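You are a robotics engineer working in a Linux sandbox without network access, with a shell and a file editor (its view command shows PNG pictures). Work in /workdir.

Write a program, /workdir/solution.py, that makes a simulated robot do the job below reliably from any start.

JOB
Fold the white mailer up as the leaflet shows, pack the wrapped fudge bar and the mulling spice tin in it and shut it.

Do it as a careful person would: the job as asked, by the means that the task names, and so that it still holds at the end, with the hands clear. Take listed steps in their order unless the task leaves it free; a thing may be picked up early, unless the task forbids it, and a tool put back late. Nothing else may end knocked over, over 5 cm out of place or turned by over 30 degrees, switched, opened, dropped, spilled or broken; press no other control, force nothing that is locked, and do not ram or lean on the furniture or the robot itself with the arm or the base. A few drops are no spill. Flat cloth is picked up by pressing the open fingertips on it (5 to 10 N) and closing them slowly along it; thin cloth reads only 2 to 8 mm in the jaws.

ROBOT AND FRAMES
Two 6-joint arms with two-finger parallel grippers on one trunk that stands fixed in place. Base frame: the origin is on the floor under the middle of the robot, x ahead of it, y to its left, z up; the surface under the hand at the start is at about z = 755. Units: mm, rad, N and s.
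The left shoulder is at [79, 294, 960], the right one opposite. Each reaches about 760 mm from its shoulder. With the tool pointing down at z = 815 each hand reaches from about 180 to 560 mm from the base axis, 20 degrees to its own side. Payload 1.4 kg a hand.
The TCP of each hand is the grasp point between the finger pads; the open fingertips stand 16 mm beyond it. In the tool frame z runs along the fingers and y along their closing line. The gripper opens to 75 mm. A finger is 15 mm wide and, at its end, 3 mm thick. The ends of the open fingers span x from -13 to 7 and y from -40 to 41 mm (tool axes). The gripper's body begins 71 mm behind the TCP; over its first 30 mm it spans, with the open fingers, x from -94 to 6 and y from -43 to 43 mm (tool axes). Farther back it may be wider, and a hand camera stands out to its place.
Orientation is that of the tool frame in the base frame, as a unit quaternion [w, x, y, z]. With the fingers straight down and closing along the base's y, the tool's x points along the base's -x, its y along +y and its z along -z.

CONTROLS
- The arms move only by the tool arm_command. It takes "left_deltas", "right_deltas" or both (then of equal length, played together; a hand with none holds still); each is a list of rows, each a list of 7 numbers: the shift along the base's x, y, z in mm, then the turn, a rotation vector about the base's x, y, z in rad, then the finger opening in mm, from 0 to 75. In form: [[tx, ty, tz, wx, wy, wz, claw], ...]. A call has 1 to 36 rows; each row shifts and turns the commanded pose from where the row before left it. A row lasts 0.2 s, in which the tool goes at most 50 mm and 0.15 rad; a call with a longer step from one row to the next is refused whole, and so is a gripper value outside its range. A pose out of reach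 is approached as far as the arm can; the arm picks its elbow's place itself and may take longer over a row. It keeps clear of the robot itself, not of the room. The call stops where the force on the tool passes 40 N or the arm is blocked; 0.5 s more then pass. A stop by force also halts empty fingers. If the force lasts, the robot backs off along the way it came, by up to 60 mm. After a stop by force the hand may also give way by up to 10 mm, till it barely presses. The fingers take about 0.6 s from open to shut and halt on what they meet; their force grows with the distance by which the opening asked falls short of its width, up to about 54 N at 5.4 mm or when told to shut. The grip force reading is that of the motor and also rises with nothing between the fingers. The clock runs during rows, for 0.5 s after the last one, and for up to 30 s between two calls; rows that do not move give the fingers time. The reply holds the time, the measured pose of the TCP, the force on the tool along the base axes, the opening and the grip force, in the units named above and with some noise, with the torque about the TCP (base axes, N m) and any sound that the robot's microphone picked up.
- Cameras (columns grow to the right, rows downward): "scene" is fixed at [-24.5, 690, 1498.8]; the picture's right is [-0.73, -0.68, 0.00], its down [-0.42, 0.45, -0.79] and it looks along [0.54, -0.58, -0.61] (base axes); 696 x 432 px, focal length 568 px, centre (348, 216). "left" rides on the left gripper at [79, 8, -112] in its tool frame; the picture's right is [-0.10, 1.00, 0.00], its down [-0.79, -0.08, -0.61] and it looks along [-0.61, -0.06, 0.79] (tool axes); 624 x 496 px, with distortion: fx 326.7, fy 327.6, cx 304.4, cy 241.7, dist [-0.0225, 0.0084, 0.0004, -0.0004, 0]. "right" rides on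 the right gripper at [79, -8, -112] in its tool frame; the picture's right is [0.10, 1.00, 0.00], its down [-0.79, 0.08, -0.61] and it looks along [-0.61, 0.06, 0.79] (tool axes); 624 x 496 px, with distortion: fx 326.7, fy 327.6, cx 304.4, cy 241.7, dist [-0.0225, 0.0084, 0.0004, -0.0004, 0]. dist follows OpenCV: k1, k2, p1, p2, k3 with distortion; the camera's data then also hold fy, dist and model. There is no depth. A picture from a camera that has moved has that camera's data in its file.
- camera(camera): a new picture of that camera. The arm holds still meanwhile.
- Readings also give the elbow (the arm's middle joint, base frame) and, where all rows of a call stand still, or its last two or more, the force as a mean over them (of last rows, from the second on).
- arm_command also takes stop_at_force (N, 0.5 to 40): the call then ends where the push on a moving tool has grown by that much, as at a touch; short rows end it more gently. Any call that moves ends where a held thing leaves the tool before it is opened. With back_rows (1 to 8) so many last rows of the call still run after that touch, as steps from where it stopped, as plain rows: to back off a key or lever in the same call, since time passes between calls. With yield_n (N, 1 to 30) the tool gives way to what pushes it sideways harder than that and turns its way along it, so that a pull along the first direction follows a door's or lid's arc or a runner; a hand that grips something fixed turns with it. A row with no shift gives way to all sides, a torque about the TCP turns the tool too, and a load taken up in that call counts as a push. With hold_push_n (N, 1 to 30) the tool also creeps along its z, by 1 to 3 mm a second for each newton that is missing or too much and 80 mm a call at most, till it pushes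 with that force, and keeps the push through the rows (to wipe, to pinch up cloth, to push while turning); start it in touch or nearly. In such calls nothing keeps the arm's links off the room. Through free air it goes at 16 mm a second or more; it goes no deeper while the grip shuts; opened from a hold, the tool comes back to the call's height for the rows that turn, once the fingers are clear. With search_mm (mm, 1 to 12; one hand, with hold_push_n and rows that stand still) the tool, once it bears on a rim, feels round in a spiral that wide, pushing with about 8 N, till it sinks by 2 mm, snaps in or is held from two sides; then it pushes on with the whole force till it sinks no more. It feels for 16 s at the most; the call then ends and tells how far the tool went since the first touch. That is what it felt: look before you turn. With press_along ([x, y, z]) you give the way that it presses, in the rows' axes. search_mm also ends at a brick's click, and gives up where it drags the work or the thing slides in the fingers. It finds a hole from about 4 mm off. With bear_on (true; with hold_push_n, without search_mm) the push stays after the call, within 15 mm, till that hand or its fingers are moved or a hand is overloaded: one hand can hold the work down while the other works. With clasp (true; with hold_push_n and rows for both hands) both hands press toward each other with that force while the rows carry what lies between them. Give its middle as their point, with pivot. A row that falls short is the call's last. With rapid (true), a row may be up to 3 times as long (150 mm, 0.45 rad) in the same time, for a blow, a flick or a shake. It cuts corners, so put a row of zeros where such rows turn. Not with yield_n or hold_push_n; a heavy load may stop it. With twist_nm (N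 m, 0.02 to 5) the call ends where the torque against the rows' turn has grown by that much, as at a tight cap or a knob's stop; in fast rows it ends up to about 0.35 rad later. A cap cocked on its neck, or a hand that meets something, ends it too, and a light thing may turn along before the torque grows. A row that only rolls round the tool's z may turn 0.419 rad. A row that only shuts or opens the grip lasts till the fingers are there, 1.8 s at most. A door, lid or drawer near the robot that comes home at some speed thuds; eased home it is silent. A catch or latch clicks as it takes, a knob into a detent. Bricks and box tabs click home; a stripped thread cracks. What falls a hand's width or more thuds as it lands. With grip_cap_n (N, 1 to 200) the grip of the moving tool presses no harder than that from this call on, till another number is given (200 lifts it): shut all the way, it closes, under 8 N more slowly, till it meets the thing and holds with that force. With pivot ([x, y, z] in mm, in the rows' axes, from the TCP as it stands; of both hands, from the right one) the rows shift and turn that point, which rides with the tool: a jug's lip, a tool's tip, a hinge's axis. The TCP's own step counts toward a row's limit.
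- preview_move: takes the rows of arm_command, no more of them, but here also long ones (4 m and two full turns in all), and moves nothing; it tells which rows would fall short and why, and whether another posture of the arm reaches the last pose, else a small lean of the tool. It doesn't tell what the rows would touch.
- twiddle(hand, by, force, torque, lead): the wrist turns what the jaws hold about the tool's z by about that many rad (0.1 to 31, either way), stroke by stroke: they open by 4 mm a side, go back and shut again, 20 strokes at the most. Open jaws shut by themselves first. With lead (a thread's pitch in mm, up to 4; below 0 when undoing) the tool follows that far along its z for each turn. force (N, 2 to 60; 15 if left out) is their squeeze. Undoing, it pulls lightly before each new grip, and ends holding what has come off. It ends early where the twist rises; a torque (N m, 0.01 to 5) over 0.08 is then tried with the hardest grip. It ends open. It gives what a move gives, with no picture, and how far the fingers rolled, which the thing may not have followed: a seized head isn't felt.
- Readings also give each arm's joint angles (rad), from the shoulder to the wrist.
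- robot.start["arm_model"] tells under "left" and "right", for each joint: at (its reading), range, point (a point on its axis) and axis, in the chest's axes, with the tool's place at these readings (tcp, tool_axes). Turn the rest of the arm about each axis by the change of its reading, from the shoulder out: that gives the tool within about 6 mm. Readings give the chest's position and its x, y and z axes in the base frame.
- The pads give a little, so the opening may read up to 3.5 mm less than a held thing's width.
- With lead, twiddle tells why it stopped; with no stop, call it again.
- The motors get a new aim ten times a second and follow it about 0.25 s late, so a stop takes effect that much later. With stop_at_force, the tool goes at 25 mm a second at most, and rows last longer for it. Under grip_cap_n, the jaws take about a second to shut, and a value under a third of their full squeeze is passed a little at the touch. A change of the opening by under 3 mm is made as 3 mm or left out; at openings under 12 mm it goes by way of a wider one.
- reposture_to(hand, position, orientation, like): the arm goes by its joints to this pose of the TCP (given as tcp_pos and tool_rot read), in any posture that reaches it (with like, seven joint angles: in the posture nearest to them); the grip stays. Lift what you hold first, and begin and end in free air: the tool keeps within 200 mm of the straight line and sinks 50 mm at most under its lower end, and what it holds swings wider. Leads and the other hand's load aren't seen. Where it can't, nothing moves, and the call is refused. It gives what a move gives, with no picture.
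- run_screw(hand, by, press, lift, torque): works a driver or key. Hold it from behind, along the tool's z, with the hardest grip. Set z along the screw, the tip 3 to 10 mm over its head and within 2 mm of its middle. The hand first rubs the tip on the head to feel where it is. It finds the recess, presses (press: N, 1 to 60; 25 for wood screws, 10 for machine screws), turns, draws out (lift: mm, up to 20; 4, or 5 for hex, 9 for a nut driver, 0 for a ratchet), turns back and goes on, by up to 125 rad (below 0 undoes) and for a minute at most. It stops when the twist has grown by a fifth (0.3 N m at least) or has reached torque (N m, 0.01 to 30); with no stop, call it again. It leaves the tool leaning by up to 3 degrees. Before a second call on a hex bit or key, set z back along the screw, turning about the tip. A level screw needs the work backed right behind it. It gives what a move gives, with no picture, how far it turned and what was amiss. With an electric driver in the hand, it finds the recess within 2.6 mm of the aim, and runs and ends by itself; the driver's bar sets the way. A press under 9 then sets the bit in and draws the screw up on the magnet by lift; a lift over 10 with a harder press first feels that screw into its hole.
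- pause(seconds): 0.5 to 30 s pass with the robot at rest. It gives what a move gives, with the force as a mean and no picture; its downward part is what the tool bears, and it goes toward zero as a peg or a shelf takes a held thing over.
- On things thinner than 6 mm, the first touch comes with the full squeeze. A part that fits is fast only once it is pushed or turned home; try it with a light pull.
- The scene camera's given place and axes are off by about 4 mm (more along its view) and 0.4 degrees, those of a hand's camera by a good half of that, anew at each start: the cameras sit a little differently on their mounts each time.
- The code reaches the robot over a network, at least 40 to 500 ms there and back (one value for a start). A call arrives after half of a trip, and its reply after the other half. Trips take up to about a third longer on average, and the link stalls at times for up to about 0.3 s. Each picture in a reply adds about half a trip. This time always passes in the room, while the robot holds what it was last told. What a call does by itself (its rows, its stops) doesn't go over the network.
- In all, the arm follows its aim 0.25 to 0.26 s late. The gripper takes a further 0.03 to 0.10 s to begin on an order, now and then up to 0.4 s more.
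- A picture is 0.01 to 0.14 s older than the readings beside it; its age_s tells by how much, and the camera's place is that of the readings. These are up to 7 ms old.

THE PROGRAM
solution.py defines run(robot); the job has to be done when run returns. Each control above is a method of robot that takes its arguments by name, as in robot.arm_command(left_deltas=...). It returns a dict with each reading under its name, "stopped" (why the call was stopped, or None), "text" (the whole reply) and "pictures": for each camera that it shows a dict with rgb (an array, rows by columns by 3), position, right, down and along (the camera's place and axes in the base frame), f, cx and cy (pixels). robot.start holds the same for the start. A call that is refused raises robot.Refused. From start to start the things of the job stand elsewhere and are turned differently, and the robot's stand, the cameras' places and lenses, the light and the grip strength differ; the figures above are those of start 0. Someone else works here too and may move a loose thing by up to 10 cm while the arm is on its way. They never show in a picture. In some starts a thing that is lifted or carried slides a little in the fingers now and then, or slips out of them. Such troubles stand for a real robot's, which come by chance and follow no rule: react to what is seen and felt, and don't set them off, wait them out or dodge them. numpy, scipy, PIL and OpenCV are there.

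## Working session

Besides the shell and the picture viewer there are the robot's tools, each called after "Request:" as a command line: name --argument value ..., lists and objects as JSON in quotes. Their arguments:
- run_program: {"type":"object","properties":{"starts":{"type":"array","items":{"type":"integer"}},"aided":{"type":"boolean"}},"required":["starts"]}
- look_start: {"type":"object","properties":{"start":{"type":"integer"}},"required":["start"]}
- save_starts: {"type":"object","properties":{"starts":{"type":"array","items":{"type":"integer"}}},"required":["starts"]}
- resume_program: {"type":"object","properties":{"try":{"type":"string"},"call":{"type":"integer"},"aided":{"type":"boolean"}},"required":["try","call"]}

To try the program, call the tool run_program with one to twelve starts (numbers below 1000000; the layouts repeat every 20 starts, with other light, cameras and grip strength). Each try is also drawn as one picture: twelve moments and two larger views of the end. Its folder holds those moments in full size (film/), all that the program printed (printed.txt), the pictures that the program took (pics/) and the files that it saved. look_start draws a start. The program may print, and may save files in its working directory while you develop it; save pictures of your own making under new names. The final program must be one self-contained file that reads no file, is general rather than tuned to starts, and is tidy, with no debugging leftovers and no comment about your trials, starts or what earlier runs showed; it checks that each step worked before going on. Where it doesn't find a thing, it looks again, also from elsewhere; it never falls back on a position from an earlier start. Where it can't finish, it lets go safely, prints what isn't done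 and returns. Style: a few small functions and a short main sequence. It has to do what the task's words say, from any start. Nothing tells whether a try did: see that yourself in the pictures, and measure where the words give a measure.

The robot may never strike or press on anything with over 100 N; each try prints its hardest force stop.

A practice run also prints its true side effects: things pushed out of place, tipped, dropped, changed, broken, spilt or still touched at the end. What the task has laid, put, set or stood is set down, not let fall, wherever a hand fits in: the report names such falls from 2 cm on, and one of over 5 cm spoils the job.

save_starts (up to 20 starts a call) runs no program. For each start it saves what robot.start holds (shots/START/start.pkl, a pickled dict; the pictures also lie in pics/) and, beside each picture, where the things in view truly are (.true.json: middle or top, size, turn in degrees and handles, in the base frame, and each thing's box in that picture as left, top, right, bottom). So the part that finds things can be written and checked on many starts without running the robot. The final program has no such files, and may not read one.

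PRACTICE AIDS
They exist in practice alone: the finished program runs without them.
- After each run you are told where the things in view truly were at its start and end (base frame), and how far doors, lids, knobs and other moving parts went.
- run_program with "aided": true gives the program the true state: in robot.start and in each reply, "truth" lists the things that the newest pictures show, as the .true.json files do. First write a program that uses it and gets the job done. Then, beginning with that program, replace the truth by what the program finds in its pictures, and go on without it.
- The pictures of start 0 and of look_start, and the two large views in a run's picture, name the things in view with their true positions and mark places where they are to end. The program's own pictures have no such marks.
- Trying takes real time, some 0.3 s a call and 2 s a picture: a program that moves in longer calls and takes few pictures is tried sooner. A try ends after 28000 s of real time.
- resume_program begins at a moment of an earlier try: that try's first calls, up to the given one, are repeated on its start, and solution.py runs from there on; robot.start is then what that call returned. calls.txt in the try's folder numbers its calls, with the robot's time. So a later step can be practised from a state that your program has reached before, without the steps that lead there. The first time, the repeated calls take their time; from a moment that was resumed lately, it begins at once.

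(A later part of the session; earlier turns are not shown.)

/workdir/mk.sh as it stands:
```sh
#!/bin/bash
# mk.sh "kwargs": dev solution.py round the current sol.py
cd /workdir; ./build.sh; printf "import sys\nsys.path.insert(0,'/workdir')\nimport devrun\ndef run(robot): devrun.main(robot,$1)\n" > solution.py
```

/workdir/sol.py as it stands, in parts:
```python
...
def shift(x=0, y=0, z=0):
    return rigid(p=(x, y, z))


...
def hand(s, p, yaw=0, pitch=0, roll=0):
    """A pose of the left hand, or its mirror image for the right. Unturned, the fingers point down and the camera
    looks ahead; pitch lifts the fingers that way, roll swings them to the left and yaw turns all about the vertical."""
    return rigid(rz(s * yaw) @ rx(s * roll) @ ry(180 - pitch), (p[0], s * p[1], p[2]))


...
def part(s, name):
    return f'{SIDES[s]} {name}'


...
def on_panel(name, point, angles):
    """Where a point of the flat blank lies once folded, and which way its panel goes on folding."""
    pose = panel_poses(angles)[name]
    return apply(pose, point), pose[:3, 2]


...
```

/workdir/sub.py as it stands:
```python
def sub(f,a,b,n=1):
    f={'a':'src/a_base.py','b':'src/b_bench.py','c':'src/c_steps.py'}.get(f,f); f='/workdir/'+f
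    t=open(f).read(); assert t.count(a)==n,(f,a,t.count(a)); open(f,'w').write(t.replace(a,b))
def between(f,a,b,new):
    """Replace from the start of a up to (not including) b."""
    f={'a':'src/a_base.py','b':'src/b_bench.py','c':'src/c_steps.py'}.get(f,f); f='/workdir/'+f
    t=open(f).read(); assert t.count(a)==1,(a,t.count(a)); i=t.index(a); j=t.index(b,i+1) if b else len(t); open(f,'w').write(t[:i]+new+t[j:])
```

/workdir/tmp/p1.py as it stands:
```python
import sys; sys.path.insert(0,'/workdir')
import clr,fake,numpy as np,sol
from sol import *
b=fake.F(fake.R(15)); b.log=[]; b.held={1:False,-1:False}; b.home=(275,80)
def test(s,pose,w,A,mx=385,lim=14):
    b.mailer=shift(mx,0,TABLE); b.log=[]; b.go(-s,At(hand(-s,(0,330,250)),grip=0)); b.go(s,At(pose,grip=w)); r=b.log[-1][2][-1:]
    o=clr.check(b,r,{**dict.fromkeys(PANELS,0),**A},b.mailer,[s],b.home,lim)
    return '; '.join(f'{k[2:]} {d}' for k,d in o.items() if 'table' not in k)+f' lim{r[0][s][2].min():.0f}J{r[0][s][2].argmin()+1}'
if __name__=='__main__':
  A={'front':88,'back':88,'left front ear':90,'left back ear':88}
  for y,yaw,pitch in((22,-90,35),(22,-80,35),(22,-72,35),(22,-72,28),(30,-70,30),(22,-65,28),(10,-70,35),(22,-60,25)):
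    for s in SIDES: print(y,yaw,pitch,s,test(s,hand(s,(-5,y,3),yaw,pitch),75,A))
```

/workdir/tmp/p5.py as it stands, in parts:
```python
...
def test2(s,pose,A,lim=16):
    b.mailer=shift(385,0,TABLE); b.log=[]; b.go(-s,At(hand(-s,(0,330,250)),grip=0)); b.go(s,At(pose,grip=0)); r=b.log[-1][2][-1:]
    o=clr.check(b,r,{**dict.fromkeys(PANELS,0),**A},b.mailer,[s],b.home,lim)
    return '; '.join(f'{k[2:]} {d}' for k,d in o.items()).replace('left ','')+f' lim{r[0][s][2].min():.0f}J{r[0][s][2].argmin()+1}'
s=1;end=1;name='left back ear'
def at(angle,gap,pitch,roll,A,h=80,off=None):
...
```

```bash
cd /workdir/tmp; cat > p7.py <<'E'
from p5 import *
for s in SIDES:
 for back in(88,72,66):
  name=part(s,'back ear'); o=[]
  for angle,gap in((-15,9),(0,9),(0,0),(15,0)):
    A={'front':88,'back':back,part(s,'wing'):0,name:angle}; end=1
    lever = np.interp(angle, (0, 45), (43, 34))
    height, pitch = np.interp(angle, (10, 60), (84 + 4 * end, 80)), np.interp(angle, (10, 60), (52 + 6 * end, 43))
    point, normal = on_panel(name, (end * height, s * (85.3 + lever), -gap), A)
    point += (end * np.interp(angle, (0, 60, 110, 160), (9, 2, 0, -2.5)), s * np.interp(angle, (0, 60, 120, 160), (0, 5, 5, 1)), 0)
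    pose = shift(*point) @ hand(s, (0, 0, 0), -90, pitch, 10 + 15 * end)
    print(s,back,angle,point.round(),test2(s,pose,A,20).replace('right ',''))
E
OMP_NUM_THREADS=1 python3 p7.py
```

```text
1 88 -15 [ 85. 124.  35.] fin+1/back ear 10; fin+1/wing 7; fin-1/back ear 9; fin-1/wing 7; cam/table 14 lim34J5
1 88 0 [ 75. 128.  35.] fin+1/back ear 12; fin+1/wing 10; fin-1/back ear 12; fin-1/wing 13; cam/table 14 lim34J5
1 88 0 [ 66. 128.  35.] fin+1/back ear 13; fin+1/wing 15; fin-1/back ear 13; fin-1/wing 17; cam/table 14 lim34J5
1 88 15 [ 54. 126.  35.] fin+1/back ear 11; fin-1/back ear 11; cam/table 18 lim36J5
1 72 -15 [ 94. 124.  27.] fin+1/back ear 9; fin+1/wing 14; fin-1/back ear 9; fin-1/wing 15; cam/table 6 lim34J5
1 72 0 [ 83. 128.  31.] fin+1/back ear 10; fin-1/back ear 10; fin-1/wing 20; cam/table 10 lim34J5
1 72 0 [ 75. 128.  33.] fin+1/back ear 14; fin-1/back ear 14; cam/table 12 lim34J5
1 72 15 [ 63. 126.  36.] fin+1/back ear 12; fin-1/back ear 12; cam/table 19 lim36J5
1 66 -15 [ 96. 124.  24.] fin+1/back ear 9; fin+1/wing 19; fin-1/back ear 9; fin-1/wing 17; cam/table 3 lim34J5
1 66 0 [ 86. 128.  28.] fin+1/back ear 10; fin-1/back ear 10; cam/table 7 lim34J5
1 66 0 [ 78. 128.  32.] fin+1/back ear 14; fin-1/back ear 14; cam/table 11 lim34J5
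1 66 15 [ 67. 126.  35.] fin+1/back ear 12; fin-1/back ear 12; cam/table 19 lim36J5
-1 88 -15 [  85. -124.   35.] fin+1/back ear 9; fin+1/wing 7; fin-1/back ear 10; fin-1/wing 7; cam/table 6 lim34J5
-1 88 0 [  75. -128.   35.] fin+1/back ear 12; fin+1/wing 13; fin-1/back ear 12; fin-1/wing 10; cam/table 6 lim34J5
-1 88 0 [  66. -128.   35.] fin+1/back ear 13; fin+1/wing 17; fin-1/back ear 13; fin-1/wing 15; cam/table 6 lim34J5
-1 88 15 [  54. -126.   35.] fin+1/back ear 11; fin-1/back ear 11; cam/table 10 lim36J5
-1 72 -15 [  94. -124.   27.] fin+1/back ear 9; fin+1/wing 15; fin-1/back ear 9; fin-1/wing 14; cam/table -2 lim34J5
-1 72 0 [  83. -128.   31.] fin+1/back ear 10; fin+1/wing 20; fin-1/back ear 10; cam/table 1 lim34J5
-1 72 0 [  75. -128.   33.] fin+1/back ear 14; fin-1/back ear 14; cam/table 4 lim34J5
-1 72 15 [  63. -126.   36.] fin+1/back ear 12; fin-1/back ear 12; cam/table 11 lim36J5
-1 66 -15 [  96. -124.   24.] fin+1/back ear 9; fin+1/wing 17; fin-1/back ear 9; fin-1/wing 19; cam/table -5 lim34J5
-1 66 0 [  86. -128.   28.] fin+1/back ear 10; fin-1/back ear 10; cam/table -1 lim34J5
-1 66 0 [  78. -128.   32.] fin+1/back ear 14; fin-1/back ear 14; cam/table 3 lim34J5
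-1 66 15 [  67. -126.   35.] fin+1/back ear 12; fin-1/back ear 12; cam/table 10 lim36J5
```

```bash
cd /workdir; python3 - <<'E'
from sub import *
sub('c','''        point += (end * np.interp(angle, (0, 60, 110, 160), (9, 2, 0, -2.5)),
                  s * np.interp(angle, (0, 60, 120, 160), (0, 5, 5, 1)), 0)
''','''        point += (end * np.interp(angle, (0, 60, 110, 160), (9, 2, 0, -2.5)),
                  s * np.interp(angle, (0, 60, 120, 160), (0, 5, 5, 1)), max(0, height - 52 - point[2]))
''')
sub('c','(52 + 6 * end, 43)','(52 + 5 * end, 43)')
E
./mk.sh "tries=3"; python3 clr.py "wing lid table" 15 | grep -i "fold_ear"; cp -r src src_068
```

```text
(no output)
```

Request:
run_program --starts '[141,143,144,146,148,150,151,154,156,157]' --aided true

```text
start 141: the program ran to its end; ended at 886 s after 482 calls; force stops 0; side effects: none; picture: runs/068_start141/film.png
truly, at the start (base frame, mm): white mailer middle [325.0, 80.0, 756.0], turned -90.0 degrees; wrapped fudge bar middle [493.0, 380.0, 764.0], turned 13.0 degrees; white mailer inside top [329.0, 80.0, 758.0], turned -90.0 degrees; mulling spice tin middle [490.0, -304.0, 764.0], turned -168.0 degrees; white mailer right inner wall middle [325.0, -106.0, 756.0], turned to 0.0 degrees (shut 90.0, open 0.0); white mailer right wall top middle [325.0, -73.0, 756.0], turned to 0.0 degrees (shut 90.0, open 0.0); white mailer right outer wall middle [325.0, -39.0, 756.0], turned to -0.0 degrees (shut 90.0, open 0.0); white mailer right front ear middle [242.0, -29.0, 756.0], turned to -0.0 degrees (shut 90.0, open 0.0); white mailer right back ear middle [408.0, -29.0, 756.0], turned to 0.0 degrees (shut 90.0, open 0.0); white mailer front wall middle [241.0, 80.0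, 756.0], turned to 0.0 degrees (shut 90.0, open 0.0); white mailer right lid wing middle [493.0, -19.0, 756.0], turned to 0.0 degrees (shut 90.0, open 0.0); white mailer back wall middle [410.0, 80.0, 756.0], turned to -0.0 degrees (shut 90.0, open 0.0); white mailer left inner wall middle [325.0, 266.0, 756.0], turned to 0.0 degrees (shut 90.0, open 0.0); white mailer lid middle [492.0, 80.0, 756.0], turned to -0.0 degrees (shut 90.0, open 0.0); white mailer left wall top middle [325.0, 233.0, 756.0], turned to 0.0 degrees (shut 90.0, open 0.0); white mailer left front ear middle [242.0, 189.0, 756.0], turned to -0.0 degrees (shut 90.0, open 0.0)
truly, at the end (base frame, mm): white mailer middle [380.0, -1.0, 756.0], turned -90.0 degrees; white mailer left wall top middle [380.0, 84.0, 818.0], turned to 82.1 degrees (shut 90.0, open 0.0); white mailer right wall top middle [380.0, -86.0, 818.0], turned to 83.2 degrees (shut 90.0, open 0.0); white mailer left lid wing middle [381.0, 75.0, 793.0], turned to 92.5 degrees (shut 90.0, open 0.0); white mailer left outer wall middle [380.0, 87.0, 787.0], turned to 89.6 degrees (shut 90.0, open 0.0); white mailer right lid wing middle [381.0, -78.0, 793.0], turned to 91.2 degrees (shut 90.0, open 0.0); white mailer left inner wall middle [380.0, 80.0, 788.0], turned to 97.1 degrees (shut 90.0, open 0.0); white mailer right outer wall middle [380.0, -90.0, 787.0], turned to 89.6 degrees (shut 90.0, open 0.0); white mailer right inner wall middle [380.0, -82.0, 788.0], turned to 96.0 degrees (shut 90.0, open 0.0); white mailer lid middle [380.0, -1.0, 815.0], turned to 91.1 degrees (shut 90.0, open 0.0); white mailer tuck flap middle [329.0, -1.0, 786.0], turned to 88.5 degrees (shut 90.0, open 0.0); white mailer front wall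 middle [326.0, -1.0, 787.0], turned to 89.2 degrees (shut 90.0, open 0.0); white mailer back wall middle [433.0, -1.0, 787.0], turned to 91.2 degrees (shut 90.0, open 0.0); leaflet middle [731.0, 310.0, 888.0], turned -90.0 degrees
truly, parts that move: white mailer right inner wall turns from 90 (shut) to 0 (open) degrees: 0 at the start, 0 to 105 on the way, 96 at the end; white mailer right wall top turns from 90 (shut) to 0 (open) degrees: 0 at the start, -0.8 to 92.4 on the way, 83.2 at the end; white mailer right outer wall turns from 90 (shut) to 0 (open) degrees: -0 at the start, -0.6 to 90.4 on the way, 89.6 at the end; white mailer right front ear turns from 90 (shut) to 0 (open) degrees: -0 at the start, -28.3 to 161.2 on the way, 89.9 at the end; white mailer right back ear turns from 90 (shut) to 0 (open) degrees: 0 at the start, -33.8 to 149.8 on the way, 89.5 at the end; white mailer front wall turns from 90 (shut) to 0 (open) degrees: 0 at the start, 0 to 148.7 on the way, 89.2 at the end; white mailer right lid wing turns from 90 (shut) to 0 (open) degrees: 0 at the start, -0.5 to 155.1 on the way, 91.2 at the end; white mailer back wall turns from 90 (shut) to 0 (open) degrees: -0 at the start, -0.2 to 149.8 on the way, 91.2 at the end
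all done

start 143: the program ran to its end; ended at 998 s after 484 calls; force stops 0; side effects: none; picture: runs/068_start143/film.png
truly, at the start (base frame, mm): white mailer middle [325.0, -70.0, 756.0], turned -90.0 degrees; wrapped fudge bar middle [454.0, 312.0, 764.0], turned -7.0 degrees; white mailer inside top [329.0, -70.0, 758.0], turned -90.0 degrees; mulling spice tin middle [457.0, -337.0, 764.0], turned -98.0 degrees; white mailer right wall top middle [325.0, -223.0, 756.0], turned to 0.0 degrees (shut 90.0, open 0.0); white mailer right inner wall middle [325.0, -256.0, 756.0], turned to 0.0 degrees (shut 90.0, open 0.0); white mailer right outer wall middle [325.0, -189.0, 756.0], turned to -0.0 degrees (shut 90.0, open 0.0); white mailer right front ear middle [242.0, -179.0, 756.0], turned to -0.0 degrees (shut 90.0, open 0.0); white mailer right back ear middle [408.0, -179.0, 756.0], turned to 0.0 degrees (shut 90.0, open 0.0); white mailer front wall middle [241.0, -70.0, 756.0], turned to 0.0 degrees (shut 90.0, open 0.0); white mailer back wall middle [410.0, -70.0, 756.0], turned to -0.0 degrees (shut 90.0, open 0.0); white mailer right lid wing middle [493.0, -169.0, 756.0], turned to 0.0 degrees (shut 90.0, open 0.0); white mailer lid middle [492.0, -70.0, 756.0], turned to -0.0 degrees (shut 90.0, open 0.0); white mailer left inner wall middle [325.0, 116.0, 756.0], turned to 0.0 degrees (shut 90.0, open 0.0); white mailer left outer wall middle [325.0, 49.0, 756.0], turned to -0.0 degrees (shut 90.0, open 0.0); white mailer left front ear middle [242.0, 39.0, 756.0], turned to -0.0 degrees (shut 90.0, open 0.0)
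truly, at the end (base frame, mm): white mailer middle [391.0, -1.0, 756.0], turned -90.0 degrees; white mailer left wall top middle [392.0, 85.0, 818.0], turned to 83.7 degrees (shut 90.0, open 0.0); white mailer right wall top middle [391.0, -86.0, 818.0], turned to 84.2 degrees (shut 90.0, open 0.0); white mailer left lid wing middle [393.0, 76.0, 793.0], turned to 92.1 degrees (shut 90.0, open 0.0); white mailer left outer wall middle [392.0, 88.0, 787.0], turned to 89.6 degrees (shut 90.0, open 0.0); white mailer left inner wall middle [392.0, 81.0, 788.0], turned to 95.6 degrees (shut 90.0, open 0.0); white mailer right lid wing middle [392.0, -77.0, 793.0], turned to 91.8 degrees (shut 90.0, open 0.0); white mailer right outer wall middle [391.0, -89.0, 787.0], turned to 89.6 degrees (shut 90.0, open 0.0); white mailer right inner wall middle [391.0, -82.0, 788.0], turned to 95.1 degrees (shut 90.0, open 0.0); white mailer lid middle [392.0, -1.0, 815.0], turned to 91.2 degrees (shut 90.0, open 0.0); white mailer tuck flap middle [340.0, 0.0, 786.0], turned to 88.4 degrees (shut 90.0, open 0.0); white mailer front wall middle [337.0, 0.0, 787.0], turned to 89.2 degrees (shut 90.0, open 0.0); white mailer back wall middle [445.0, -1.0, 787.0], turned to 91.2 degrees (shut 90.0, open 0.0); leaflet middle [740.0, 150.0, 888.0], turned -90.0 degrees
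truly, parts that move: white mailer right wall top turns from 90 (shut) to 0 (open) degrees: 0 at the start, -0.8 to 96.1 on the way, 84.2 at the end; white mailer right inner wall turns from 90 (shut) to 0 (open) degrees: 0 at the start, 0 to 104.9 on the way, 95.1 at the end; white mailer right outer wall turns from 90 (shut) to 0 (open) degrees: -0 at the start, -1.7 to 90.4 on the way, 89.6 at the end; white mailer right front ear turns from 90 (shut) to 0 (open) degrees: -0 at the start, -27.8 to 156.7 on the way, 89.5 at the end; white mailer right back ear turns from 90 (shut) to 0 (open) degrees: 0 at the start, -36.4 to 149.7 on the way, 89.5 at the end; white mailer front wall turns from 90 (shut) to 0 (open) degrees: 0 at the start, 0 to 148.2 on the way, 89.2 at the end; white mailer back wall turns from 90 (shut) to 0 (open) degrees: -0 at the start, -0.1 to 150.4 on the way, 91.2 at the end; white mailer right lid wing turns from 90 (shut) to 0 (open) degrees: 0 at the start, -0.9 to 155.8 on the way, 91.8 at the end
all done

start 144: the program ran to its end; ended at 868 s after 482 calls; force stops 0; side effects: none; picture: runs/068_start144/film.png
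truly, at the start (base frame, mm): white mailer middle [375.0, -20.0, 756.0], turned -90.0 degrees; wrapped fudge bar middle [534.0, 345.0, 764.0], turned 122.0 degrees; white mailer inside top [379.0, -20.0, 758.0], turned -90.0 degrees; mulling spice tin middle [528.0, -298.0, 764.0], turned -95.0 degrees; white mailer right front ear middle [292.0, -129.0, 756.0], turned to -0.0 degrees (shut 90.0, open 0.0); white mailer right outer wall middle [375.0, -139.0, 756.0], turned to -0.0 degrees (shut 90.0, open 0.0); white mailer right wall top middle [375.0, -173.0, 756.0], turned to 0.0 degrees (shut 90.0, open 0.0); white mailer front wall middle [291.0, -20.0, 756.0], turned to 0.0 degrees (shut 90.0, open 0.0); white mailer right inner wall middle [375.0, -206.0, 756.0], turned to 0.0 degrees (shut 90.0, open 0.0); white mailer right back ear middle [458.0, -129.0, 756.0], turned to 0.0 degrees (shut 90.0, open 0.0); white mailer back wall middle [460.0, -20.0, 756.0], turned to -0.0 degrees (shut 90.0, open 0.0); white mailer left front ear middle [292.0, 89.0, 756.0], turned to -0.0 degrees (shut 90.0, open 0.0); white mailer left outer wall middle [375.0, 99.0, 756.0], turned to -0.0 degrees (shut 90.0, open 0.0); white mailer right lid wing middle [543.0, -120.0, 756.0], turned to 0.0 degrees (shut 90.0, open 0.0); white mailer lid middle [542.0, -20.0, 756.0], turned to -0.0 degrees (shut 90.0, open 0.0); white mailer left back ear middle [458.0, 89.0, 756.0], turned to 0.0 degrees (shut 90.0, open 0.0)
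truly, at the end (base frame, mm): white mailer middle [374.0, 3.0, 756.0], turned -90.0 degrees; white mailer left wall top middle [375.0, 88.0, 818.0], turned to 80.8 degrees (shut 90.0, open 0.0); white mailer right wall top middle [374.0, -83.0, 818.0], turned to 80.9 degrees (shut 90.0, open 0.0); white mailer left lid wing middle [376.0, 79.0, 793.0], turned to 92.0 degrees (shut 90.0, open 0.0); white mailer left outer wall middle [375.0, 91.0, 787.0], turned to 89.6 degrees (shut 90.0, open 0.0); white mailer right lid wing middle [375.0, -75.0, 793.0], turned to 89.3 degrees (shut 90.0, open 0.0); white mailer left inner wall middle [375.0, 84.0, 789.0], turned to 98.4 degrees (shut 90.0, open 0.0); white mailer right outer wall middle [374.0, -86.0, 787.0], turned to 89.6 degrees (shut 90.0, open 0.0); white mailer right inner wall middle [374.0, -79.0, 789.0], turned to 98.3 degrees (shut 90.0, open 0.0); white mailer lid middle [375.0, 3.0, 815.0], turned to 91.1 degrees (shut 90.0, open 0.0); white mailer tuck flap middle [323.0, 3.0, 786.0], turned to 88.5 degrees (shut 90.0, open 0.0); white mailer front wall middle [320.0, 3.0, 787.0], turned to 89.2 degrees (shut 90.0, open 0.0); white mailer back wall middle [428.0, 2.0, 787.0], turned to 91.2 degrees (shut 90.0, open 0.0); leaflet middle [777.0, 219.0, 888.0], turned -92.0 degrees
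truly, parts that move: white mailer right front ear turns from 90 (shut) to 0 (open) degrees: -0 at the start, -28.2 to 157.9 on the way, 89.7 at the end; white mailer right outer wall turns from 90 (shut) to 0 (open) degrees: -0 at the start, -1.3 to 90.4 on the way, 89.6 at the end; white mailer right wall top turns from 90 (shut) to 0 (open) degrees: 0 at the start, -0.8 to 98 on the way, 80.9 at the end; white mailer front wall turns from 90 (shut) to 0 (open) degrees: 0 at the start, 0 to 148.7 on the way, 89.2 at the end; white mailer right inner wall turns from 90 (shut) to 0 (open) degrees: 0 at the start, 0 to 111.5 on the way, 98.3 at the end; white mailer right back ear turns from 90 (shut) to 0 (open) degrees: 0 at the start, -38.1 to 150.7 on the way, 89.5 at the end; white mailer back wall turns from 90 (shut) to 0 (open) degrees: -0 at the start, -0.1 to 150.9 on the way, 91.2 at the end; white mailer left front ear turns from 90 (shut) to 0 (open) degrees: -0 at the start, -28.2 to 153.5 on the way, 89.5 at the end
all done

start 146: the program ran to its end; ended at 1041 s after 545 calls; force stops 0; side effects: none; picture: runs/068_start146/film.png
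truly, at the start (base frame, mm): white mailer middle [325.0, 80.0, 756.0], turned -90.0 degrees; wrapped fudge bar middle [445.0, 435.0, 764.0], turned 145.0 degrees; white mailer inside top [329.0, 80.0, 758.0], turned -90.0 degrees; mulling spice tin middle [476.0, -184.0, 764.0], turned -95.0 degrees; white mailer left outer wall middle [325.0, 199.0, 756.0], turned to -0.0 degrees (shut 90.0, open 0.0); white mailer left wall top middle [325.0, 233.0, 756.0], turned to 0.0 degrees (shut 90.0, open 0.0); white mailer left inner wall middle [325.0, 266.0, 756.0], turned to 0.0 degrees (shut 90.0, open 0.0); white mailer left back ear middle [408.0, 189.0, 756.0], turned to 0.0 degrees (shut 90.0, open 0.0); white mailer left front ear middle [242.0, 189.0, 756.0], turned to -0.0 degrees (shut 90.0, open 0.0); white mailer back wall middle [410.0, 80.0, 756.0], turned to -0.0 degrees (shut 90.0, open 0.0); white mailer front wall middle [241.0, 80.0, 756.0], turned to 0.0 degrees (shut 90.0, open 0.0); white mailer left lid wing middle [493.0, 179.0, 756.0], turned to 0.0 degrees (shut 90.0, open 0.0); white mailer lid middle [492.0, 80.0, 756.0], turned to -0.0 degrees (shut 90.0, open 0.0); white mailer right outer wall middle [325.0, -39.0, 756.0], turned to -0.0 degrees (shut 90.0, open 0.0); white mailer right back ear middle [408.0, -29.0, 756.0], turned to 0.0 degrees (shut 90.0, open 0.0); white mailer right front ear middle [242.0, -29.0, 756.0], turned to -0.0 degrees (shut 90.0, open 0.0)
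truly, at the end (base frame, mm): white mailer middle [383.0, 1.0, 756.0], turned -89.0 degrees; white mailer left wall top middle [381.0, 87.0, 818.0], turned to 82.4 degrees (shut 90.0, open 0.0); white mailer right wall top middle [384.0, -84.0, 818.0], turned to 83.6 degrees (shut 90.0, open 0.0); white mailer left lid wing middle [383.0, 78.0, 793.0], turned to 91.7 degrees (shut 90.0, open 0.0); white mailer left outer wall middle [381.0, 90.0, 787.0], turned to 89.6 degrees (shut 90.0, open 0.0); white mailer left inner wall middle [382.0, 83.0, 788.0], turned to 96.8 degrees (shut 90.0, open 0.0); white mailer right lid wing middle [384.0, -75.0, 793.0], turned to 92.4 degrees (shut 90.0, open 0.0); white mailer right outer wall middle [384.0, -87.0, 787.0], turned to 89.6 degrees (shut 90.0, open 0.0); white mailer right inner wall middle [384.0, -80.0, 788.0], turned to 95.7 degrees (shut 90.0, open 0.0); white mailer lid middle [383.0, 1.0, 815.0], turned to 91.2 degrees (shut 90.0, open 0.0); white mailer tuck flap middle [331.0, 1.0, 786.0], turned to 88.4 degrees (shut 90.0, open 0.0); white mailer front wall middle [328.0, 1.0, 787.0], turned to 89.2 degrees (shut 90.0, open 0.0); white mailer back wall middle [436.0, 2.0, 787.0], turned to 91.2 degrees (shut 90.0, open 0.0); leaflet middle [740.0, 300.0, 888.0], turned -90.0 degrees
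truly, parts that move: white mailer left outer wall turns from 90 (shut) to 0 (open) degrees: -0 at the start, -2.5 to 90.4 on the way, 89.6 at the end; white mailer left wall top turns from 90 (shut) to 0 (open) degrees: 0 at the start, -0.2 to 97.7 on the way, 82.4 at the end; white mailer left inner wall turns from 90 (shut) to 0 (open) degrees: 0 at the start, 0 to 107.2 on the way, 96.8 at the end; white mailer left back ear turns from 90 (shut) to 0 (open) degrees: 0 at the start, -30.8 to 156.1 on the way, 89.5 at the end; white mailer left front ear turns from 90 (shut) to 0 (open) degrees: -0 at the start, -28.2 to 152.6 on the way, 89.5 at the end; white mailer back wall turns from 90 (shut) to 0 (open) degrees: -0 at the start, -0.1 to 149 on the way, 91.2 at the end; white mailer front wall turns from 90 (shut) to 0 (open) degrees: 0 at the start, 0 to 148.7 on the way, 89.2 at the end; white mailer left lid wing turns from 90 (shut) to 0 (open) degrees: 0 at the start, -18.8 to 156.1 on the way, 91.7 at the end
all done

start 148: the program ran to its end; ended at 1087 s after 575 calls; force stops 0; side effects: none; picture: runs/068_start148/film.png
truly, at the start (base frame, mm): white mailer middle [275.0, 30.0, 756.0], turned -90.0 degrees; wrapped fudge bar middle [434.0, 368.0, 764.0], turned 168.0 degrees; white mailer inside top [279.0, 30.0, 758.0], turned -90.0 degrees; mulling spice tin middle [404.0, -239.0, 764.0], turned -93.0 degrees; white mailer right wall top middle [275.0, -123.0, 756.0], turned to 0.0 degrees (shut 90.0, open 0.0); white mailer right outer wall middle [275.0, -89.0, 756.0], turned to -0.0 degrees (shut 90.0, open 0.0); white mailer right inner wall middle [275.0, -156.0, 756.0], turned to 0.0 degrees (shut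 90.0, open 0.0); white mailer right back ear middle [358.0, -79.0, 756.0], turned to 0.0 degrees (shut 90.0, open 0.0); white mailer right front ear middle [192.0, -79.0, 756.0], turned to -0.0 degrees (shut 90.0, open 0.0); white mailer right lid wing middle [443.0, -69.0, 756.0], turned to 0.0 degrees (shut 90.0, open 0.0); white mailer back wall middle [360.0, 30.0, 756.0], turned to -0.0 degrees (shut 90.0, open 0.0); white mailer front wall middle [191.0, 30.0, 756.0], turned to 0.0 degrees (shut 90.0, open 0.0); white mailer lid middle [442.0, 30.0, 756.0], turned to -0.0 degrees (shut 90.0, open 0.0); white mailer tuck flap middle [522.0, 30.0, 756.0], turned to -0.0 degrees (shut 90.0, open 0.0); white mailer left back ear middle [358.0, 139.0, 756.0], turned to 0.0 degrees (shut 90.0, open 0.0); white mailer left outer wall middle [275.0, 149.0, 756.0], turned to -0.0 degrees (shut 90.0, open 0.0)
truly, at the end (base frame, mm): white mailer middle [399.0, 14.0, 756.0], turned -89.0 degrees; white mailer left wall top middle [398.0, 99.0, 818.0], turned to 84.8 degrees (shut 90.0, open 0.0); white mailer right wall top middle [400.0, -71.0, 818.0], turned to 81.7 degrees (shut 90.0, open 0.0); white mailer left lid wing middle [399.0, 90.0, 793.0], turned to 91.2 degrees (shut 90.0, open 0.0); white mailer left outer wall middle [398.0, 102.0, 787.0], turned to 89.6 degrees (shut 90.0, open 0.0); white mailer left inner wall middle [398.0, 95.0, 788.0], turned to 94.5 degrees (shut 90.0, open 0.0); white mailer right lid wing middle [401.0, -63.0, 793.0], turned to 90.4 degrees (shut 90.0, open 0.0); white mailer right outer wall middle [400.0, -75.0, 787.0], turned to 89.6 degrees (shut 90.0, open 0.0); white mailer right inner wall middle [400.0, -68.0, 789.0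], turned to 97.5 degrees (shut 90.0, open 0.0); white mailer lid middle [400.0, 14.0, 815.0], turned to 91.2 degrees (shut 90.0, open 0.0); white mailer tuck flap middle [348.0, 13.0, 786.0], turned to 88.4 degrees (shut 90.0, open 0.0); white mailer front wall middle [345.0, 13.0, 787.0], turned to 89.2 degrees (shut 90.0, open 0.0); white mailer back wall middle [453.0, 14.0, 787.0], turned to 91.2 degrees (shut 90.0, open 0.0); leaflet middle [690.0, 250.0, 888.0], turned -90.0 degrees
truly, parts that move: white mailer right wall top turns from 90 (shut) to 0 (open) degrees: 0 at the start, -0.7 to 95.9 on the way, 81.7 at the end; white mailer right outer wall turns from 90 (shut) to 0 (open) degrees: -0 at the start, -0.8 to 90.4 on the way, 89.6 at the end; white mailer right inner wall turns from 90 (shut) to 0 (open) degrees: 0 at the start, 0 to 108 on the way, 97.5 at the end; white mailer right back ear turns from 90 (shut) to 0 (open) degrees: 0 at the start, -29.3 to 153.4 on the way, 89.5 at the end; white mailer right front ear turns from 90 (shut) to 0 (open) degrees: -0 at the start, -26.1 to 147.6 on the way, 89.5 at the end; white mailer right lid wing turns from 90 (shut) to 0 (open) degrees: 0 at the start, -10 to 154.1 on the way, 90.4 at the end; white mailer back wall turns from 90 (shut) to 0 (open) degrees: -0 at the start, -0.1 to 148.7 on the way, 91.2 at the end; white mailer front wall turns from 90 (shut) to 0 (open) degrees: 0 at the start, 0 to 147.6 on the way, 89.2 at the end
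all done

start 150: the program ran to its end; ended at 764 s after 420 calls; force stops 0; side effects: none; picture: runs/068_start150/film.png
truly, at the start (base frame, mm): white mailer middle [425.0, 130.0, 756.0], turned -90.0 degrees; wrapped fudge bar middle [585.0, 492.0, 764.0], turned 151.0 degrees; white mailer inside top [429.0, 130.0, 758.0], turned -90.0 degrees; mulling spice tin middle [558.0, -237.0, 764.0], turned -100.0 degrees; white mailer left inner wall middle [425.0, 316.0, 756.0], turned to 0.0 degrees (shut 90.0, open 0.0); white mailer left front ear middle [342.0, 239.0, 756.0], turned to -0.0 degrees (shut 90.0, open 0.0); white mailer left wall top middle [425.0, 283.0, 756.0], turned to 0.0 degrees (shut 90.0, open 0.0); white mailer left outer wall middle [425.0, 249.0, 756.0], turned to -0.0 degrees (shut 90.0, open 0.0); white mailer right inner wall middle [425.0, -56.0, 756.0], turned to 0.0 degrees (shut 90.0, open 0.0); white mailer left back ear middle [508.0, 239.0, 756.0], turned to 0.0 degrees (shut 90.0, open 0.0)
truly, at the end (base frame, mm): white mailer middle [379.0, -3.0, 756.0], turned -92.0 degrees; wrapped fudge bar middle [582.0, 567.0, 764.0], turned 149.0 degrees; white mailer inside top [383.0, -3.0, 758.0], turned -92.0 degrees; mulling spice tin middle [558.0, -237.0, 764.0], turned -100.0 degrees; white mailer right lid wing middle [433.0, -104.0, 870.0], turned to -1.0 degrees (shut 90.0, open 0.0); white mailer left lid wing middle [439.0, 95.0, 870.0], turned to -3.0 degrees (shut 90.0, open 0.0); white mailer right wall top middle [376.0, -88.0, 818.0], turned to 82.7 degrees (shut 90.0, open 0.0); white mailer left wall top middle [381.0, 82.0, 818.0], turned to 80.6 degrees (shut 90.0, open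 0.0); white mailer tuck flap middle [438.0, -5.0, 949.0], turned to -0.8 degrees (shut 90.0, open 0.0); white mailer right outer wall middle [376.0, -92.0, 787.0], turned to 89.6 degrees (shut 90.0, open 0.0); white mailer right inner wall middle [377.0, -84.0, 788.0], turned to 96.6 degrees (shut 90.0, open 0.0); white mailer lid middle [435.0, -5.0, 870.0], turned to -0.9 degrees (shut 90.0, open 0.0); white mailer left outer wall middle [381.0, 85.0, 787.0], turned to 89.6 degrees (shut 90.0, open 0.0); white mailer left inner wall middle [381.0, 78.0, 789.0], turned to 98.6 degrees (shut 90.0, open 0.0); white mailer left front ear middle [350.0, 83.0, 786.0], turned to 89.5 degrees (shut 90.0, open 0.0); white mailer left back ear middle [412.0, 81.0, 786.0], turned to 89.5 degrees (shut 90.0, open 0.0)
truly, parts that move: white mailer left inner wall turns from 90 (shut) to 0 (open) degrees: 0 at the start, 0 to 111.7 on the way, 98.6 at the end; white mailer left front ear turns from 90 (shut) to 0 (open) degrees: -0 at the start, -27.8 to 156.6 on the way, 89.5 at the end; white mailer left wall top turns from 90 (shut) to 0 (open) degrees: 0 at the start, -0.2 to 91 on the way, 80.6 at the end; white mailer left outer wall turns from 90 (shut) to 0 (open) degrees: -0 at the start, -2.5 to 90.3 on the way, 89.6 at the end; white mailer right inner wall turns from 90 (shut) to 0 (open) degrees: 0 at the start, 0 to 110.5 on the way, 96.6 at the end; white mailer left back ear turns from 90 (shut) to 0 (open) degrees: 0 at the start, -32.8 to 149.1 on the way, 89.5 at the end; white mailer right wall top turns from 90 (shut) to 0 (open) degrees: 0 at the start, -1 to 98.4 on the way, 82.7 at the end; white mailer right outer wall turns from 90 (shut) to 0 (open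) degrees: -0 at the start, -1.8 to 90.4 on the way, 89.6 at the end
FAILED 10 pack the fudge bar

start 151: the program ran to its end; ended at 944 s after 509 calls; force stops 0; side effects: none; picture: runs/068_start151/film.png
truly, at the start (base frame, mm): white mailer middle [275.0, 80.0, 756.0], turned -90.0 degrees; wrapped fudge bar middle [428.0, 413.0, 764.0], turned 25.0 degrees; white mailer inside top [279.0, 80.0, 758.0], turned -90.0 degrees; mulling spice tin middle [401.0, -192.0, 764.0], turned -94.0 degrees; white mailer right outer wall middle [275.0, -39.0, 756.0], turned to -0.0 degrees (shut 90.0, open 0.0); white mailer right wall top middle [275.0, -73.0, 756.0], turned to 0.0 degrees (shut 90.0, open 0.0); white mailer right inner wall middle [275.0, -106.0, 756.0], turned to 0.0 degrees (shut 90.0, open 0.0); white mailer right front ear middle [192.0, -29.0, 756.0], turned to -0.0 degrees (shut 90.0, open 0.0); white mailer right back ear middle [358.0, -29.0, 756.0], turned to 0.0 degrees (shut 90.0, open 0.0); white mailer front wall middle [191.0, 80.0, 756.0], turned to 0.0 degrees (shut 90.0, open 0.0); white mailer back wall middle [360.0, 80.0, 756.0], turned to -0.0 degrees (shut 90.0, open 0.0); white mailer right lid wing middle [443.0, -19.0, 756.0], turned to 0.0 degrees (shut 90.0, open 0.0); white mailer lid middle [442.0, 80.0, 756.0], turned to -0.0 degrees (shut 90.0, open 0.0); white mailer left outer wall middle [275.0, 199.0, 756.0], turned to -0.0 degrees (shut 90.0, open 0.0); white mailer left front ear middle [192.0, 189.0, 756.0], turned to -0.0 degrees (shut 90.0, open 0.0); white mailer left back ear middle [358.0, 189.0, 756.0], turned to 0.0 degrees (shut 90.0, open 0.0)
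truly, at the end (base frame, mm): white mailer middle [385.0, -4.0, 756.0], turned -90.0 degrees; white mailer right wall top middle [385.0, -89.0, 818.0], turned to 80.4 degrees (shut 90.0, open 0.0); white mailer left wall top middle [384.0, 81.0, 818.0], turned to 79.5 degrees (shut 90.0, open 0.0); white mailer right lid wing middle [386.0, -80.0, 793.0], turned to 91.2 degrees (shut 90.0, open 0.0); white mailer left lid wing middle [385.0, 72.0, 793.0], turned to 92.2 degrees (shut 90.0, open 0.0); white mailer right outer wall middle [385.0, -92.0, 787.0], turned to 89.6 degrees (shut 90.0, open 0.0); white mailer left outer wall middle [384.0, 85.0, 787.0], turned to 89.6 degrees (shut 90.0, open 0.0); white mailer right inner wall middle [385.0, -85.0, 789.0], turned to 98.8 degrees (shut 90.0, open 0.0); white mailer left inner wall middle [384.0, 78.0, 789.0], turned to 99.7 degrees (shut 90.0, open 0.0); white mailer lid middle [385.0, -4.0, 815.0], turned to 91.1 degrees (shut 90.0, open 0.0); white mailer tuck flap middle [333.0, -4.0, 786.0], turned to 88.5 degrees (shut 90.0, open 0.0); white mailer front wall middle [330.0, -4.0, 787.0], turned to 89.2 degrees (shut 90.0, open 0.0); white mailer back wall middle [438.0, -4.0, 787.0], turned to 91.2 degrees (shut 90.0, open 0.0); leaflet middle [690.0, 300.0, 888.0], turned -90.0 degrees
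truly, parts that move: white mailer right outer wall turns from 90 (shut) to 0 (open) degrees: -0 at the start, -2.3 to 90.3 on the way, 89.6 at the end; white mailer right wall top turns from 90 (shut) to 0 (open) degrees: 0 at the start, -0.9 to 91.3 on the way, 80.4 at the end; white mailer right inner wall turns from 90 (shut) to 0 (open) degrees: 0 at the start, 0 to 108 on the way, 98.8 at the end; white mailer right front ear turns from 90 (shut) to 0 (open) degrees: -0 at the start, -27.7 to 154.6 on the way, 89.6 at the end; white mailer right back ear turns from 90 (shut) to 0 (open) degrees: 0 at the start, -33.9 to 152.9 on the way, 89.5 at the end; white mailer front wall turns from 90 (shut) to 0 (open) degrees: 0 at the start, 0 to 148.1 on the way, 89.2 at the end; white mailer back wall turns from 90 (shut) to 0 (open) degrees: -0 at the start, -0.2 to 149.8 on the way, 91.2 at the end; white mailer right lid wing turns from 90 (shut) to 0 (open) degrees: 0 at the start, -0.8 to 155.1 on the way, 91.2 at the end
all done

start 154: the program ran to its end; ended at 1093 s after 478 calls; force stops 0; side effects: none; picture: runs/068_start154/film.png
truly, at the start (base frame, mm): white mailer middle [425.0, 130.0, 756.0], turned -90.0 degrees; wrapped fudge bar middle [508.0, 504.0, 764.0], turned -93.0 degrees; white mailer inside top [429.0, 130.0, 758.0], turned -90.0 degrees; mulling spice tin middle [576.0, -230.0, 764.0], turned -88.0 degrees; white mailer left inner wall middle [425.0, 316.0, 756.0], turned to 0.0 degrees (shut 90.0, open 0.0); white mailer left front ear middle [342.0, 239.0, 756.0], turned to -0.0 degrees (shut 90.0, open 0.0); white mailer left wall top middle [425.0, 283.0, 756.0], turned to 0.0 degrees (shut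 90.0, open 0.0); white mailer left outer wall middle [425.0, 249.0, 756.0], turned to -0.0 degrees (shut 90.0, open 0.0)
truly, at the end (base frame, mm): white mailer middle [384.0, 7.0, 756.0], turned -87.0 degrees; white mailer left wall top middle [380.0, 92.0, 818.0], turned to 81.4 degrees (shut 90.0, open 0.0); white mailer right wall top middle [389.0, -78.0, 818.0], turned to 83.1 degrees (shut 90.0, open 0.0); white mailer left lid wing middle [381.0, 84.0, 793.0], turned to 90.5 degrees (shut 90.0, open 0.0); white mailer left outer wall middle [380.0, 95.0, 787.0], turned to 89.6 degrees (shut 90.0, open 0.0); white mailer left inner wall middle [380.0, 88.0, 789.0], turned to 97.8 degrees (shut 90.0, open 0.0); white mailer right lid wing middle [389.0, -69.0, 793.0], turned to 91.2 degrees (shut 90.0, open 0.0); white mailer right outer wall middle [389.0, -81.0, 787.0], turned to 89.6 degrees (shut 90.0, open 0.0); white mailer right inner wall middle [388.0, -74.0, 788.0], turned to 96.2 degrees (shut 90.0, open 0.0); white mailer lid middle [384.0, 7.0, 816.0], turned to 90.9 degrees (shut 90.0, open 0.0); white mailer tuck flap middle [333.0, 4.0, 787.0], turned to 88.7 degrees (shut 90.0, open 0.0); white mailer front wall middle [330.0, 4.0, 787.0], turned to 89.2 degrees (shut 90.0, open 0.0); white mailer back wall middle [437.0, 10.0, 787.0], turned to 91.2 degrees (shut 90.0, open 0.0)
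truly, parts that move: white mailer left inner wall turns from 90 (shut) to 0 (open) degrees: 0 at the start, 0 to 107 on the way, 97.8 at the end; white mailer left front ear turns from 90 (shut) to 0 (open) degrees: -0 at the start, -28 to 152.7 on the way, 89.5 at the end; white mailer left wall top turns from 90 (shut) to 0 (open) degrees: 0 at the start, -0.1 to 94.4 on the way, 81.4 at the end; white mailer left outer wall turns from 90 (shut) to 0 (open) degrees: -0 at the start, -2 to 90 on the way, 89.6 at the end; white mailer right inner wall turns from 90 (shut) to 0 (open) degrees: 0 at the start, 0 to 109.2 on the way, 96.2 at the end; white mailer right wall top turns from 90 (shut) to 0 (open) degrees: 0 at the start, -1 to 98 on the way, 83.1 at the end; white mailer right outer wall turns from 90 (shut) to 0 (open) degrees: -0 at the start, -0.3 to 90.4 on the way, 89.6 at the end; white mailer right front ear turns from 90 (shut) to 0 (open) degrees: -0 at the start, -28 to 157.4 on the way, 89.8 at the end
all done

start 156: the program ran to its end; ended at 1019 s after 556 calls; force stops 0; side effects: none; picture: runs/068_start156/film.png
truly, at the start (base frame, mm): white mailer middle [375.0, 80.0, 756.0], turned -90.0 degrees; wrapped fudge bar middle [478.0, 422.0, 764.0], turned -139.0 degrees; white mailer inside top [379.0, 80.0, 758.0], turned -90.0 degrees; mulling spice tin middle [537.0, -223.0, 764.0], turned 114.0 degrees; white mailer left inner wall middle [375.0, 266.0, 756.0], turned to 0.0 degrees (shut 90.0, open 0.0); white mailer left wall top middle [375.0, 233.0, 756.0], turned to 0.0 degrees (shut 90.0, open 0.0); white mailer right inner wall middle [375.0, -106.0, 756.0], turned to 0.0 degrees (shut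 90.0, open 0.0); white mailer left front ear middle [292.0, 189.0, 756.0], turned to -0.0 degrees (shut 90.0, open 0.0); white mailer left outer wall middle [375.0, 199.0, 756.0], turned to -0.0 degrees (shut 90.0, open 0.0); white mailer right wall top middle [375.0, -73.0, 756.0], turned to 0.0 degrees (shut 90.0, open 0.0); white mailer right outer wall middle [375.0, -39.0, 756.0], turned to -0.0 degrees (shut 90.0, open 0.0); white mailer right front ear middle [292.0, -29.0, 756.0], turned to -0.0 degrees (shut 90.0, open 0.0)
truly, at the end (base frame, mm): white mailer middle [378.0, 4.0, 756.0], turned -89.0 degrees; white mailer right wall top middle [379.0, -81.0, 818.0], turned to 81.4 degrees (shut 90.0, open 0.0); white mailer left wall top middle [377.0, 89.0, 818.0], turned to 81.1 degrees (shut 90.0, open 0.0); white mailer right lid wing middle [380.0, -72.0, 793.0], turned to 93.1 degrees (shut 90.0, open 0.0); white mailer right outer wall middle [379.0, -84.0, 787.0], turned to 89.6 degrees (shut 90.0, open 0.0); white mailer left lid wing middle [378.0, 81.0, 793.0], turned to 91.7 degrees (shut 90.0, open 0.0); white mailer right inner wall middle [379.0, -77.0, 789.0], turned to 97.8 degrees (shut 90.0, open 0.0); white mailer left outer wall middle [377.0, 93.0, 787.0], turned to 89.6 degrees (shut 90.0, open 0.0); white mailer left inner wall middle [377.0, 86.0, 789.0], turned to 98.2 degrees (shut 90.0, open 0.0); white mailer lid middle [378.0, 4.0, 815.0], turned to 91.2 degrees (shut 90.0, open 0.0); white mailer tuck flap middle [326.0, 4.0, 786.0], turned to 88.4 degrees (shut 90.0, open 0.0); white mailer front wall middle [323.0, 4.0, 787.0], turned to 89.2 degrees (shut 90.0, open 0.0); white mailer back wall middle [431.0, 5.0, 787.0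], turned to 91.2 degrees (shut 90.0, open 0.0)
truly, parts that move: white mailer left inner wall turns from 90 (shut) to 0 (open) degrees: 0 at the start, -0.1 to 111.7 on the way, 98.2 at the end; white mailer left wall top turns from 90 (shut) to 0 (open) degrees: 0 at the start, -0.1 to 92.8 on the way, 81.1 at the end; white mailer right inner wall turns from 90 (shut) to 0 (open) degrees: 0 at the start, 0 to 108.4 on the way, 97.8 at the end; white mailer left front ear turns from 90 (shut) to 0 (open) degrees: -0 at the start, -27.8 to 149.5 on the way, 89.5 at the end; white mailer left outer wall turns from 90 (shut) to 0 (open) degrees: -0 at the start, -1 to 90.3 on the way, 89.6 at the end; white mailer right wall top turns from 90 (shut) to 0 (open) degrees: 0 at the start, -1.1 to 92.6 on the way, 81.4 at the end; white mailer right outer wall turns from 90 (shut) to 0 (open) degrees: -0 at the start, -2.3 to 90.4 on the way, 89.6 at the end; white mailer right front ear turns from 90 (shut) to 0 (open) degrees: -0 at the start, -27.8 to 158.6 on the way, 89.5 at the end
all done

start 157: the program ran to its end; ended at 1003 s after 539 calls; force stops 0; side effects: none; picture: runs/068_start157/film.png
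truly, at the start (base frame, mm): white mailer middle [375.0, 130.0, 756.0], turned -90.0 degrees; wrapped fudge bar middle [461.0, 478.0, 764.0], turned -77.0 degrees; white mailer inside top [379.0, 130.0, 758.0], turned -90.0 degrees; mulling spice tin middle [527.0, -219.0, 764.0], turned -117.0 degrees; white mailer left inner wall middle [375.0, 316.0, 756.0], turned to 0.0 degrees (shut 90.0, open 0.0); white mailer left wall top middle [375.0, 283.0, 756.0], turned to 0.0 degrees (shut 90.0, open 0.0); white mailer left front ear middle [292.0, 239.0, 756.0], turned to -0.0 degrees (shut 90.0, open 0.0); white mailer left outer wall middle [375.0, 249.0, 756.0], turned to -0.0 degrees (shut 90.0, open 0.0); white mailer right inner wall middle [375.0, -56.0, 756.0], turned to 0.0 degrees (shut 90.0, open 0.0); white mailer right wall top middle [375.0, -23.0, 756.0], turned to 0.0 degrees (shut 90.0, open 0.0)
truly, at the end (base frame, mm): white mailer middle [376.0, 8.0, 756.0], turned -88.0 degrees; white mailer left wall top middle [374.0, 93.0, 818.0], turned to 80.5 degrees (shut 90.0, open 0.0); white mailer right wall top middle [379.0, -78.0, 818.0], turned to 81.2 degrees (shut 90.0, open 0.0); white mailer left lid wing middle [375.0, 84.0, 793.0], turned to 91.0 degrees (shut 90.0, open 0.0); white mailer left outer wall middle [373.0, 96.0, 787.0], turned to 89.6 degrees (shut 90.0, open 0.0); white mailer left inner wall middle [374.0, 89.0, 789.0], turned to 98.7 degrees (shut 90.0, open 0.0); white mailer right lid wing middle [379.0, -69.0, 793.0], turned to 92.0 degrees (shut 90.0, open 0.0); white mailer right outer wall middle [379.0, -81.0, 787.0], turned to 89.6 degrees (shut 90.0, open 0.0); white mailer right inner wall middle [379.0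, -74.0, 789.0], turned to 98.0 degrees (shut 90.0, open 0.0); white mailer lid middle [376.0, 8.0, 816.0], turned to 90.9 degrees (shut 90.0, open 0.0); white mailer tuck flap middle [325.0, 6.0, 787.0], turned to 88.7 degrees (shut 90.0, open 0.0); white mailer front wall middle [322.0, 6.0, 787.0], turned to 89.2 degrees (shut 90.0, open 0.0); white mailer back wall middle [429.0, 9.0, 787.0], turned to 91.1 degrees (shut 90.0, open 0.0)
truly, parts that move: white mailer left inner wall turns from 90 (shut) to 0 (open) degrees: 0 at the start, 0 to 111.2 on the way, 98.7 at the end; white mailer left wall top turns from 90 (shut) to 0 (open) degrees: 0 at the start, -0.1 to 91.5 on the way, 80.5 at the end; white mailer left front ear turns from 90 (shut) to 0 (open) degrees: -0 at the start, -28.7 to 154.1 on the way, 89.5 at the end; white mailer left outer wall turns from 90 (shut) to 0 (open) degrees: -0 at the start, -2.3 to 90.2 on the way, 89.6 at the end; white mailer right inner wall turns from 90 (shut) to 0 (open) degrees: 0 at the start, 0 to 111 on the way, 98 at the end; white mailer right wall top turns from 90 (shut) to 0 (open) degrees: 0 at the start, -1 to 93.4 on the way, 81.2 at the end; white mailer right outer wall turns from 90 (shut) to 0 (open) degrees: -0 at the start, -0.1 to 90.4 on the way, 89.6 at the end; white mailer left back ear turns from 90 (shut) to 0 (open) degrees: 0 at the start, -38 to 139.6 on the way, 89.5 at the end
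all done
```

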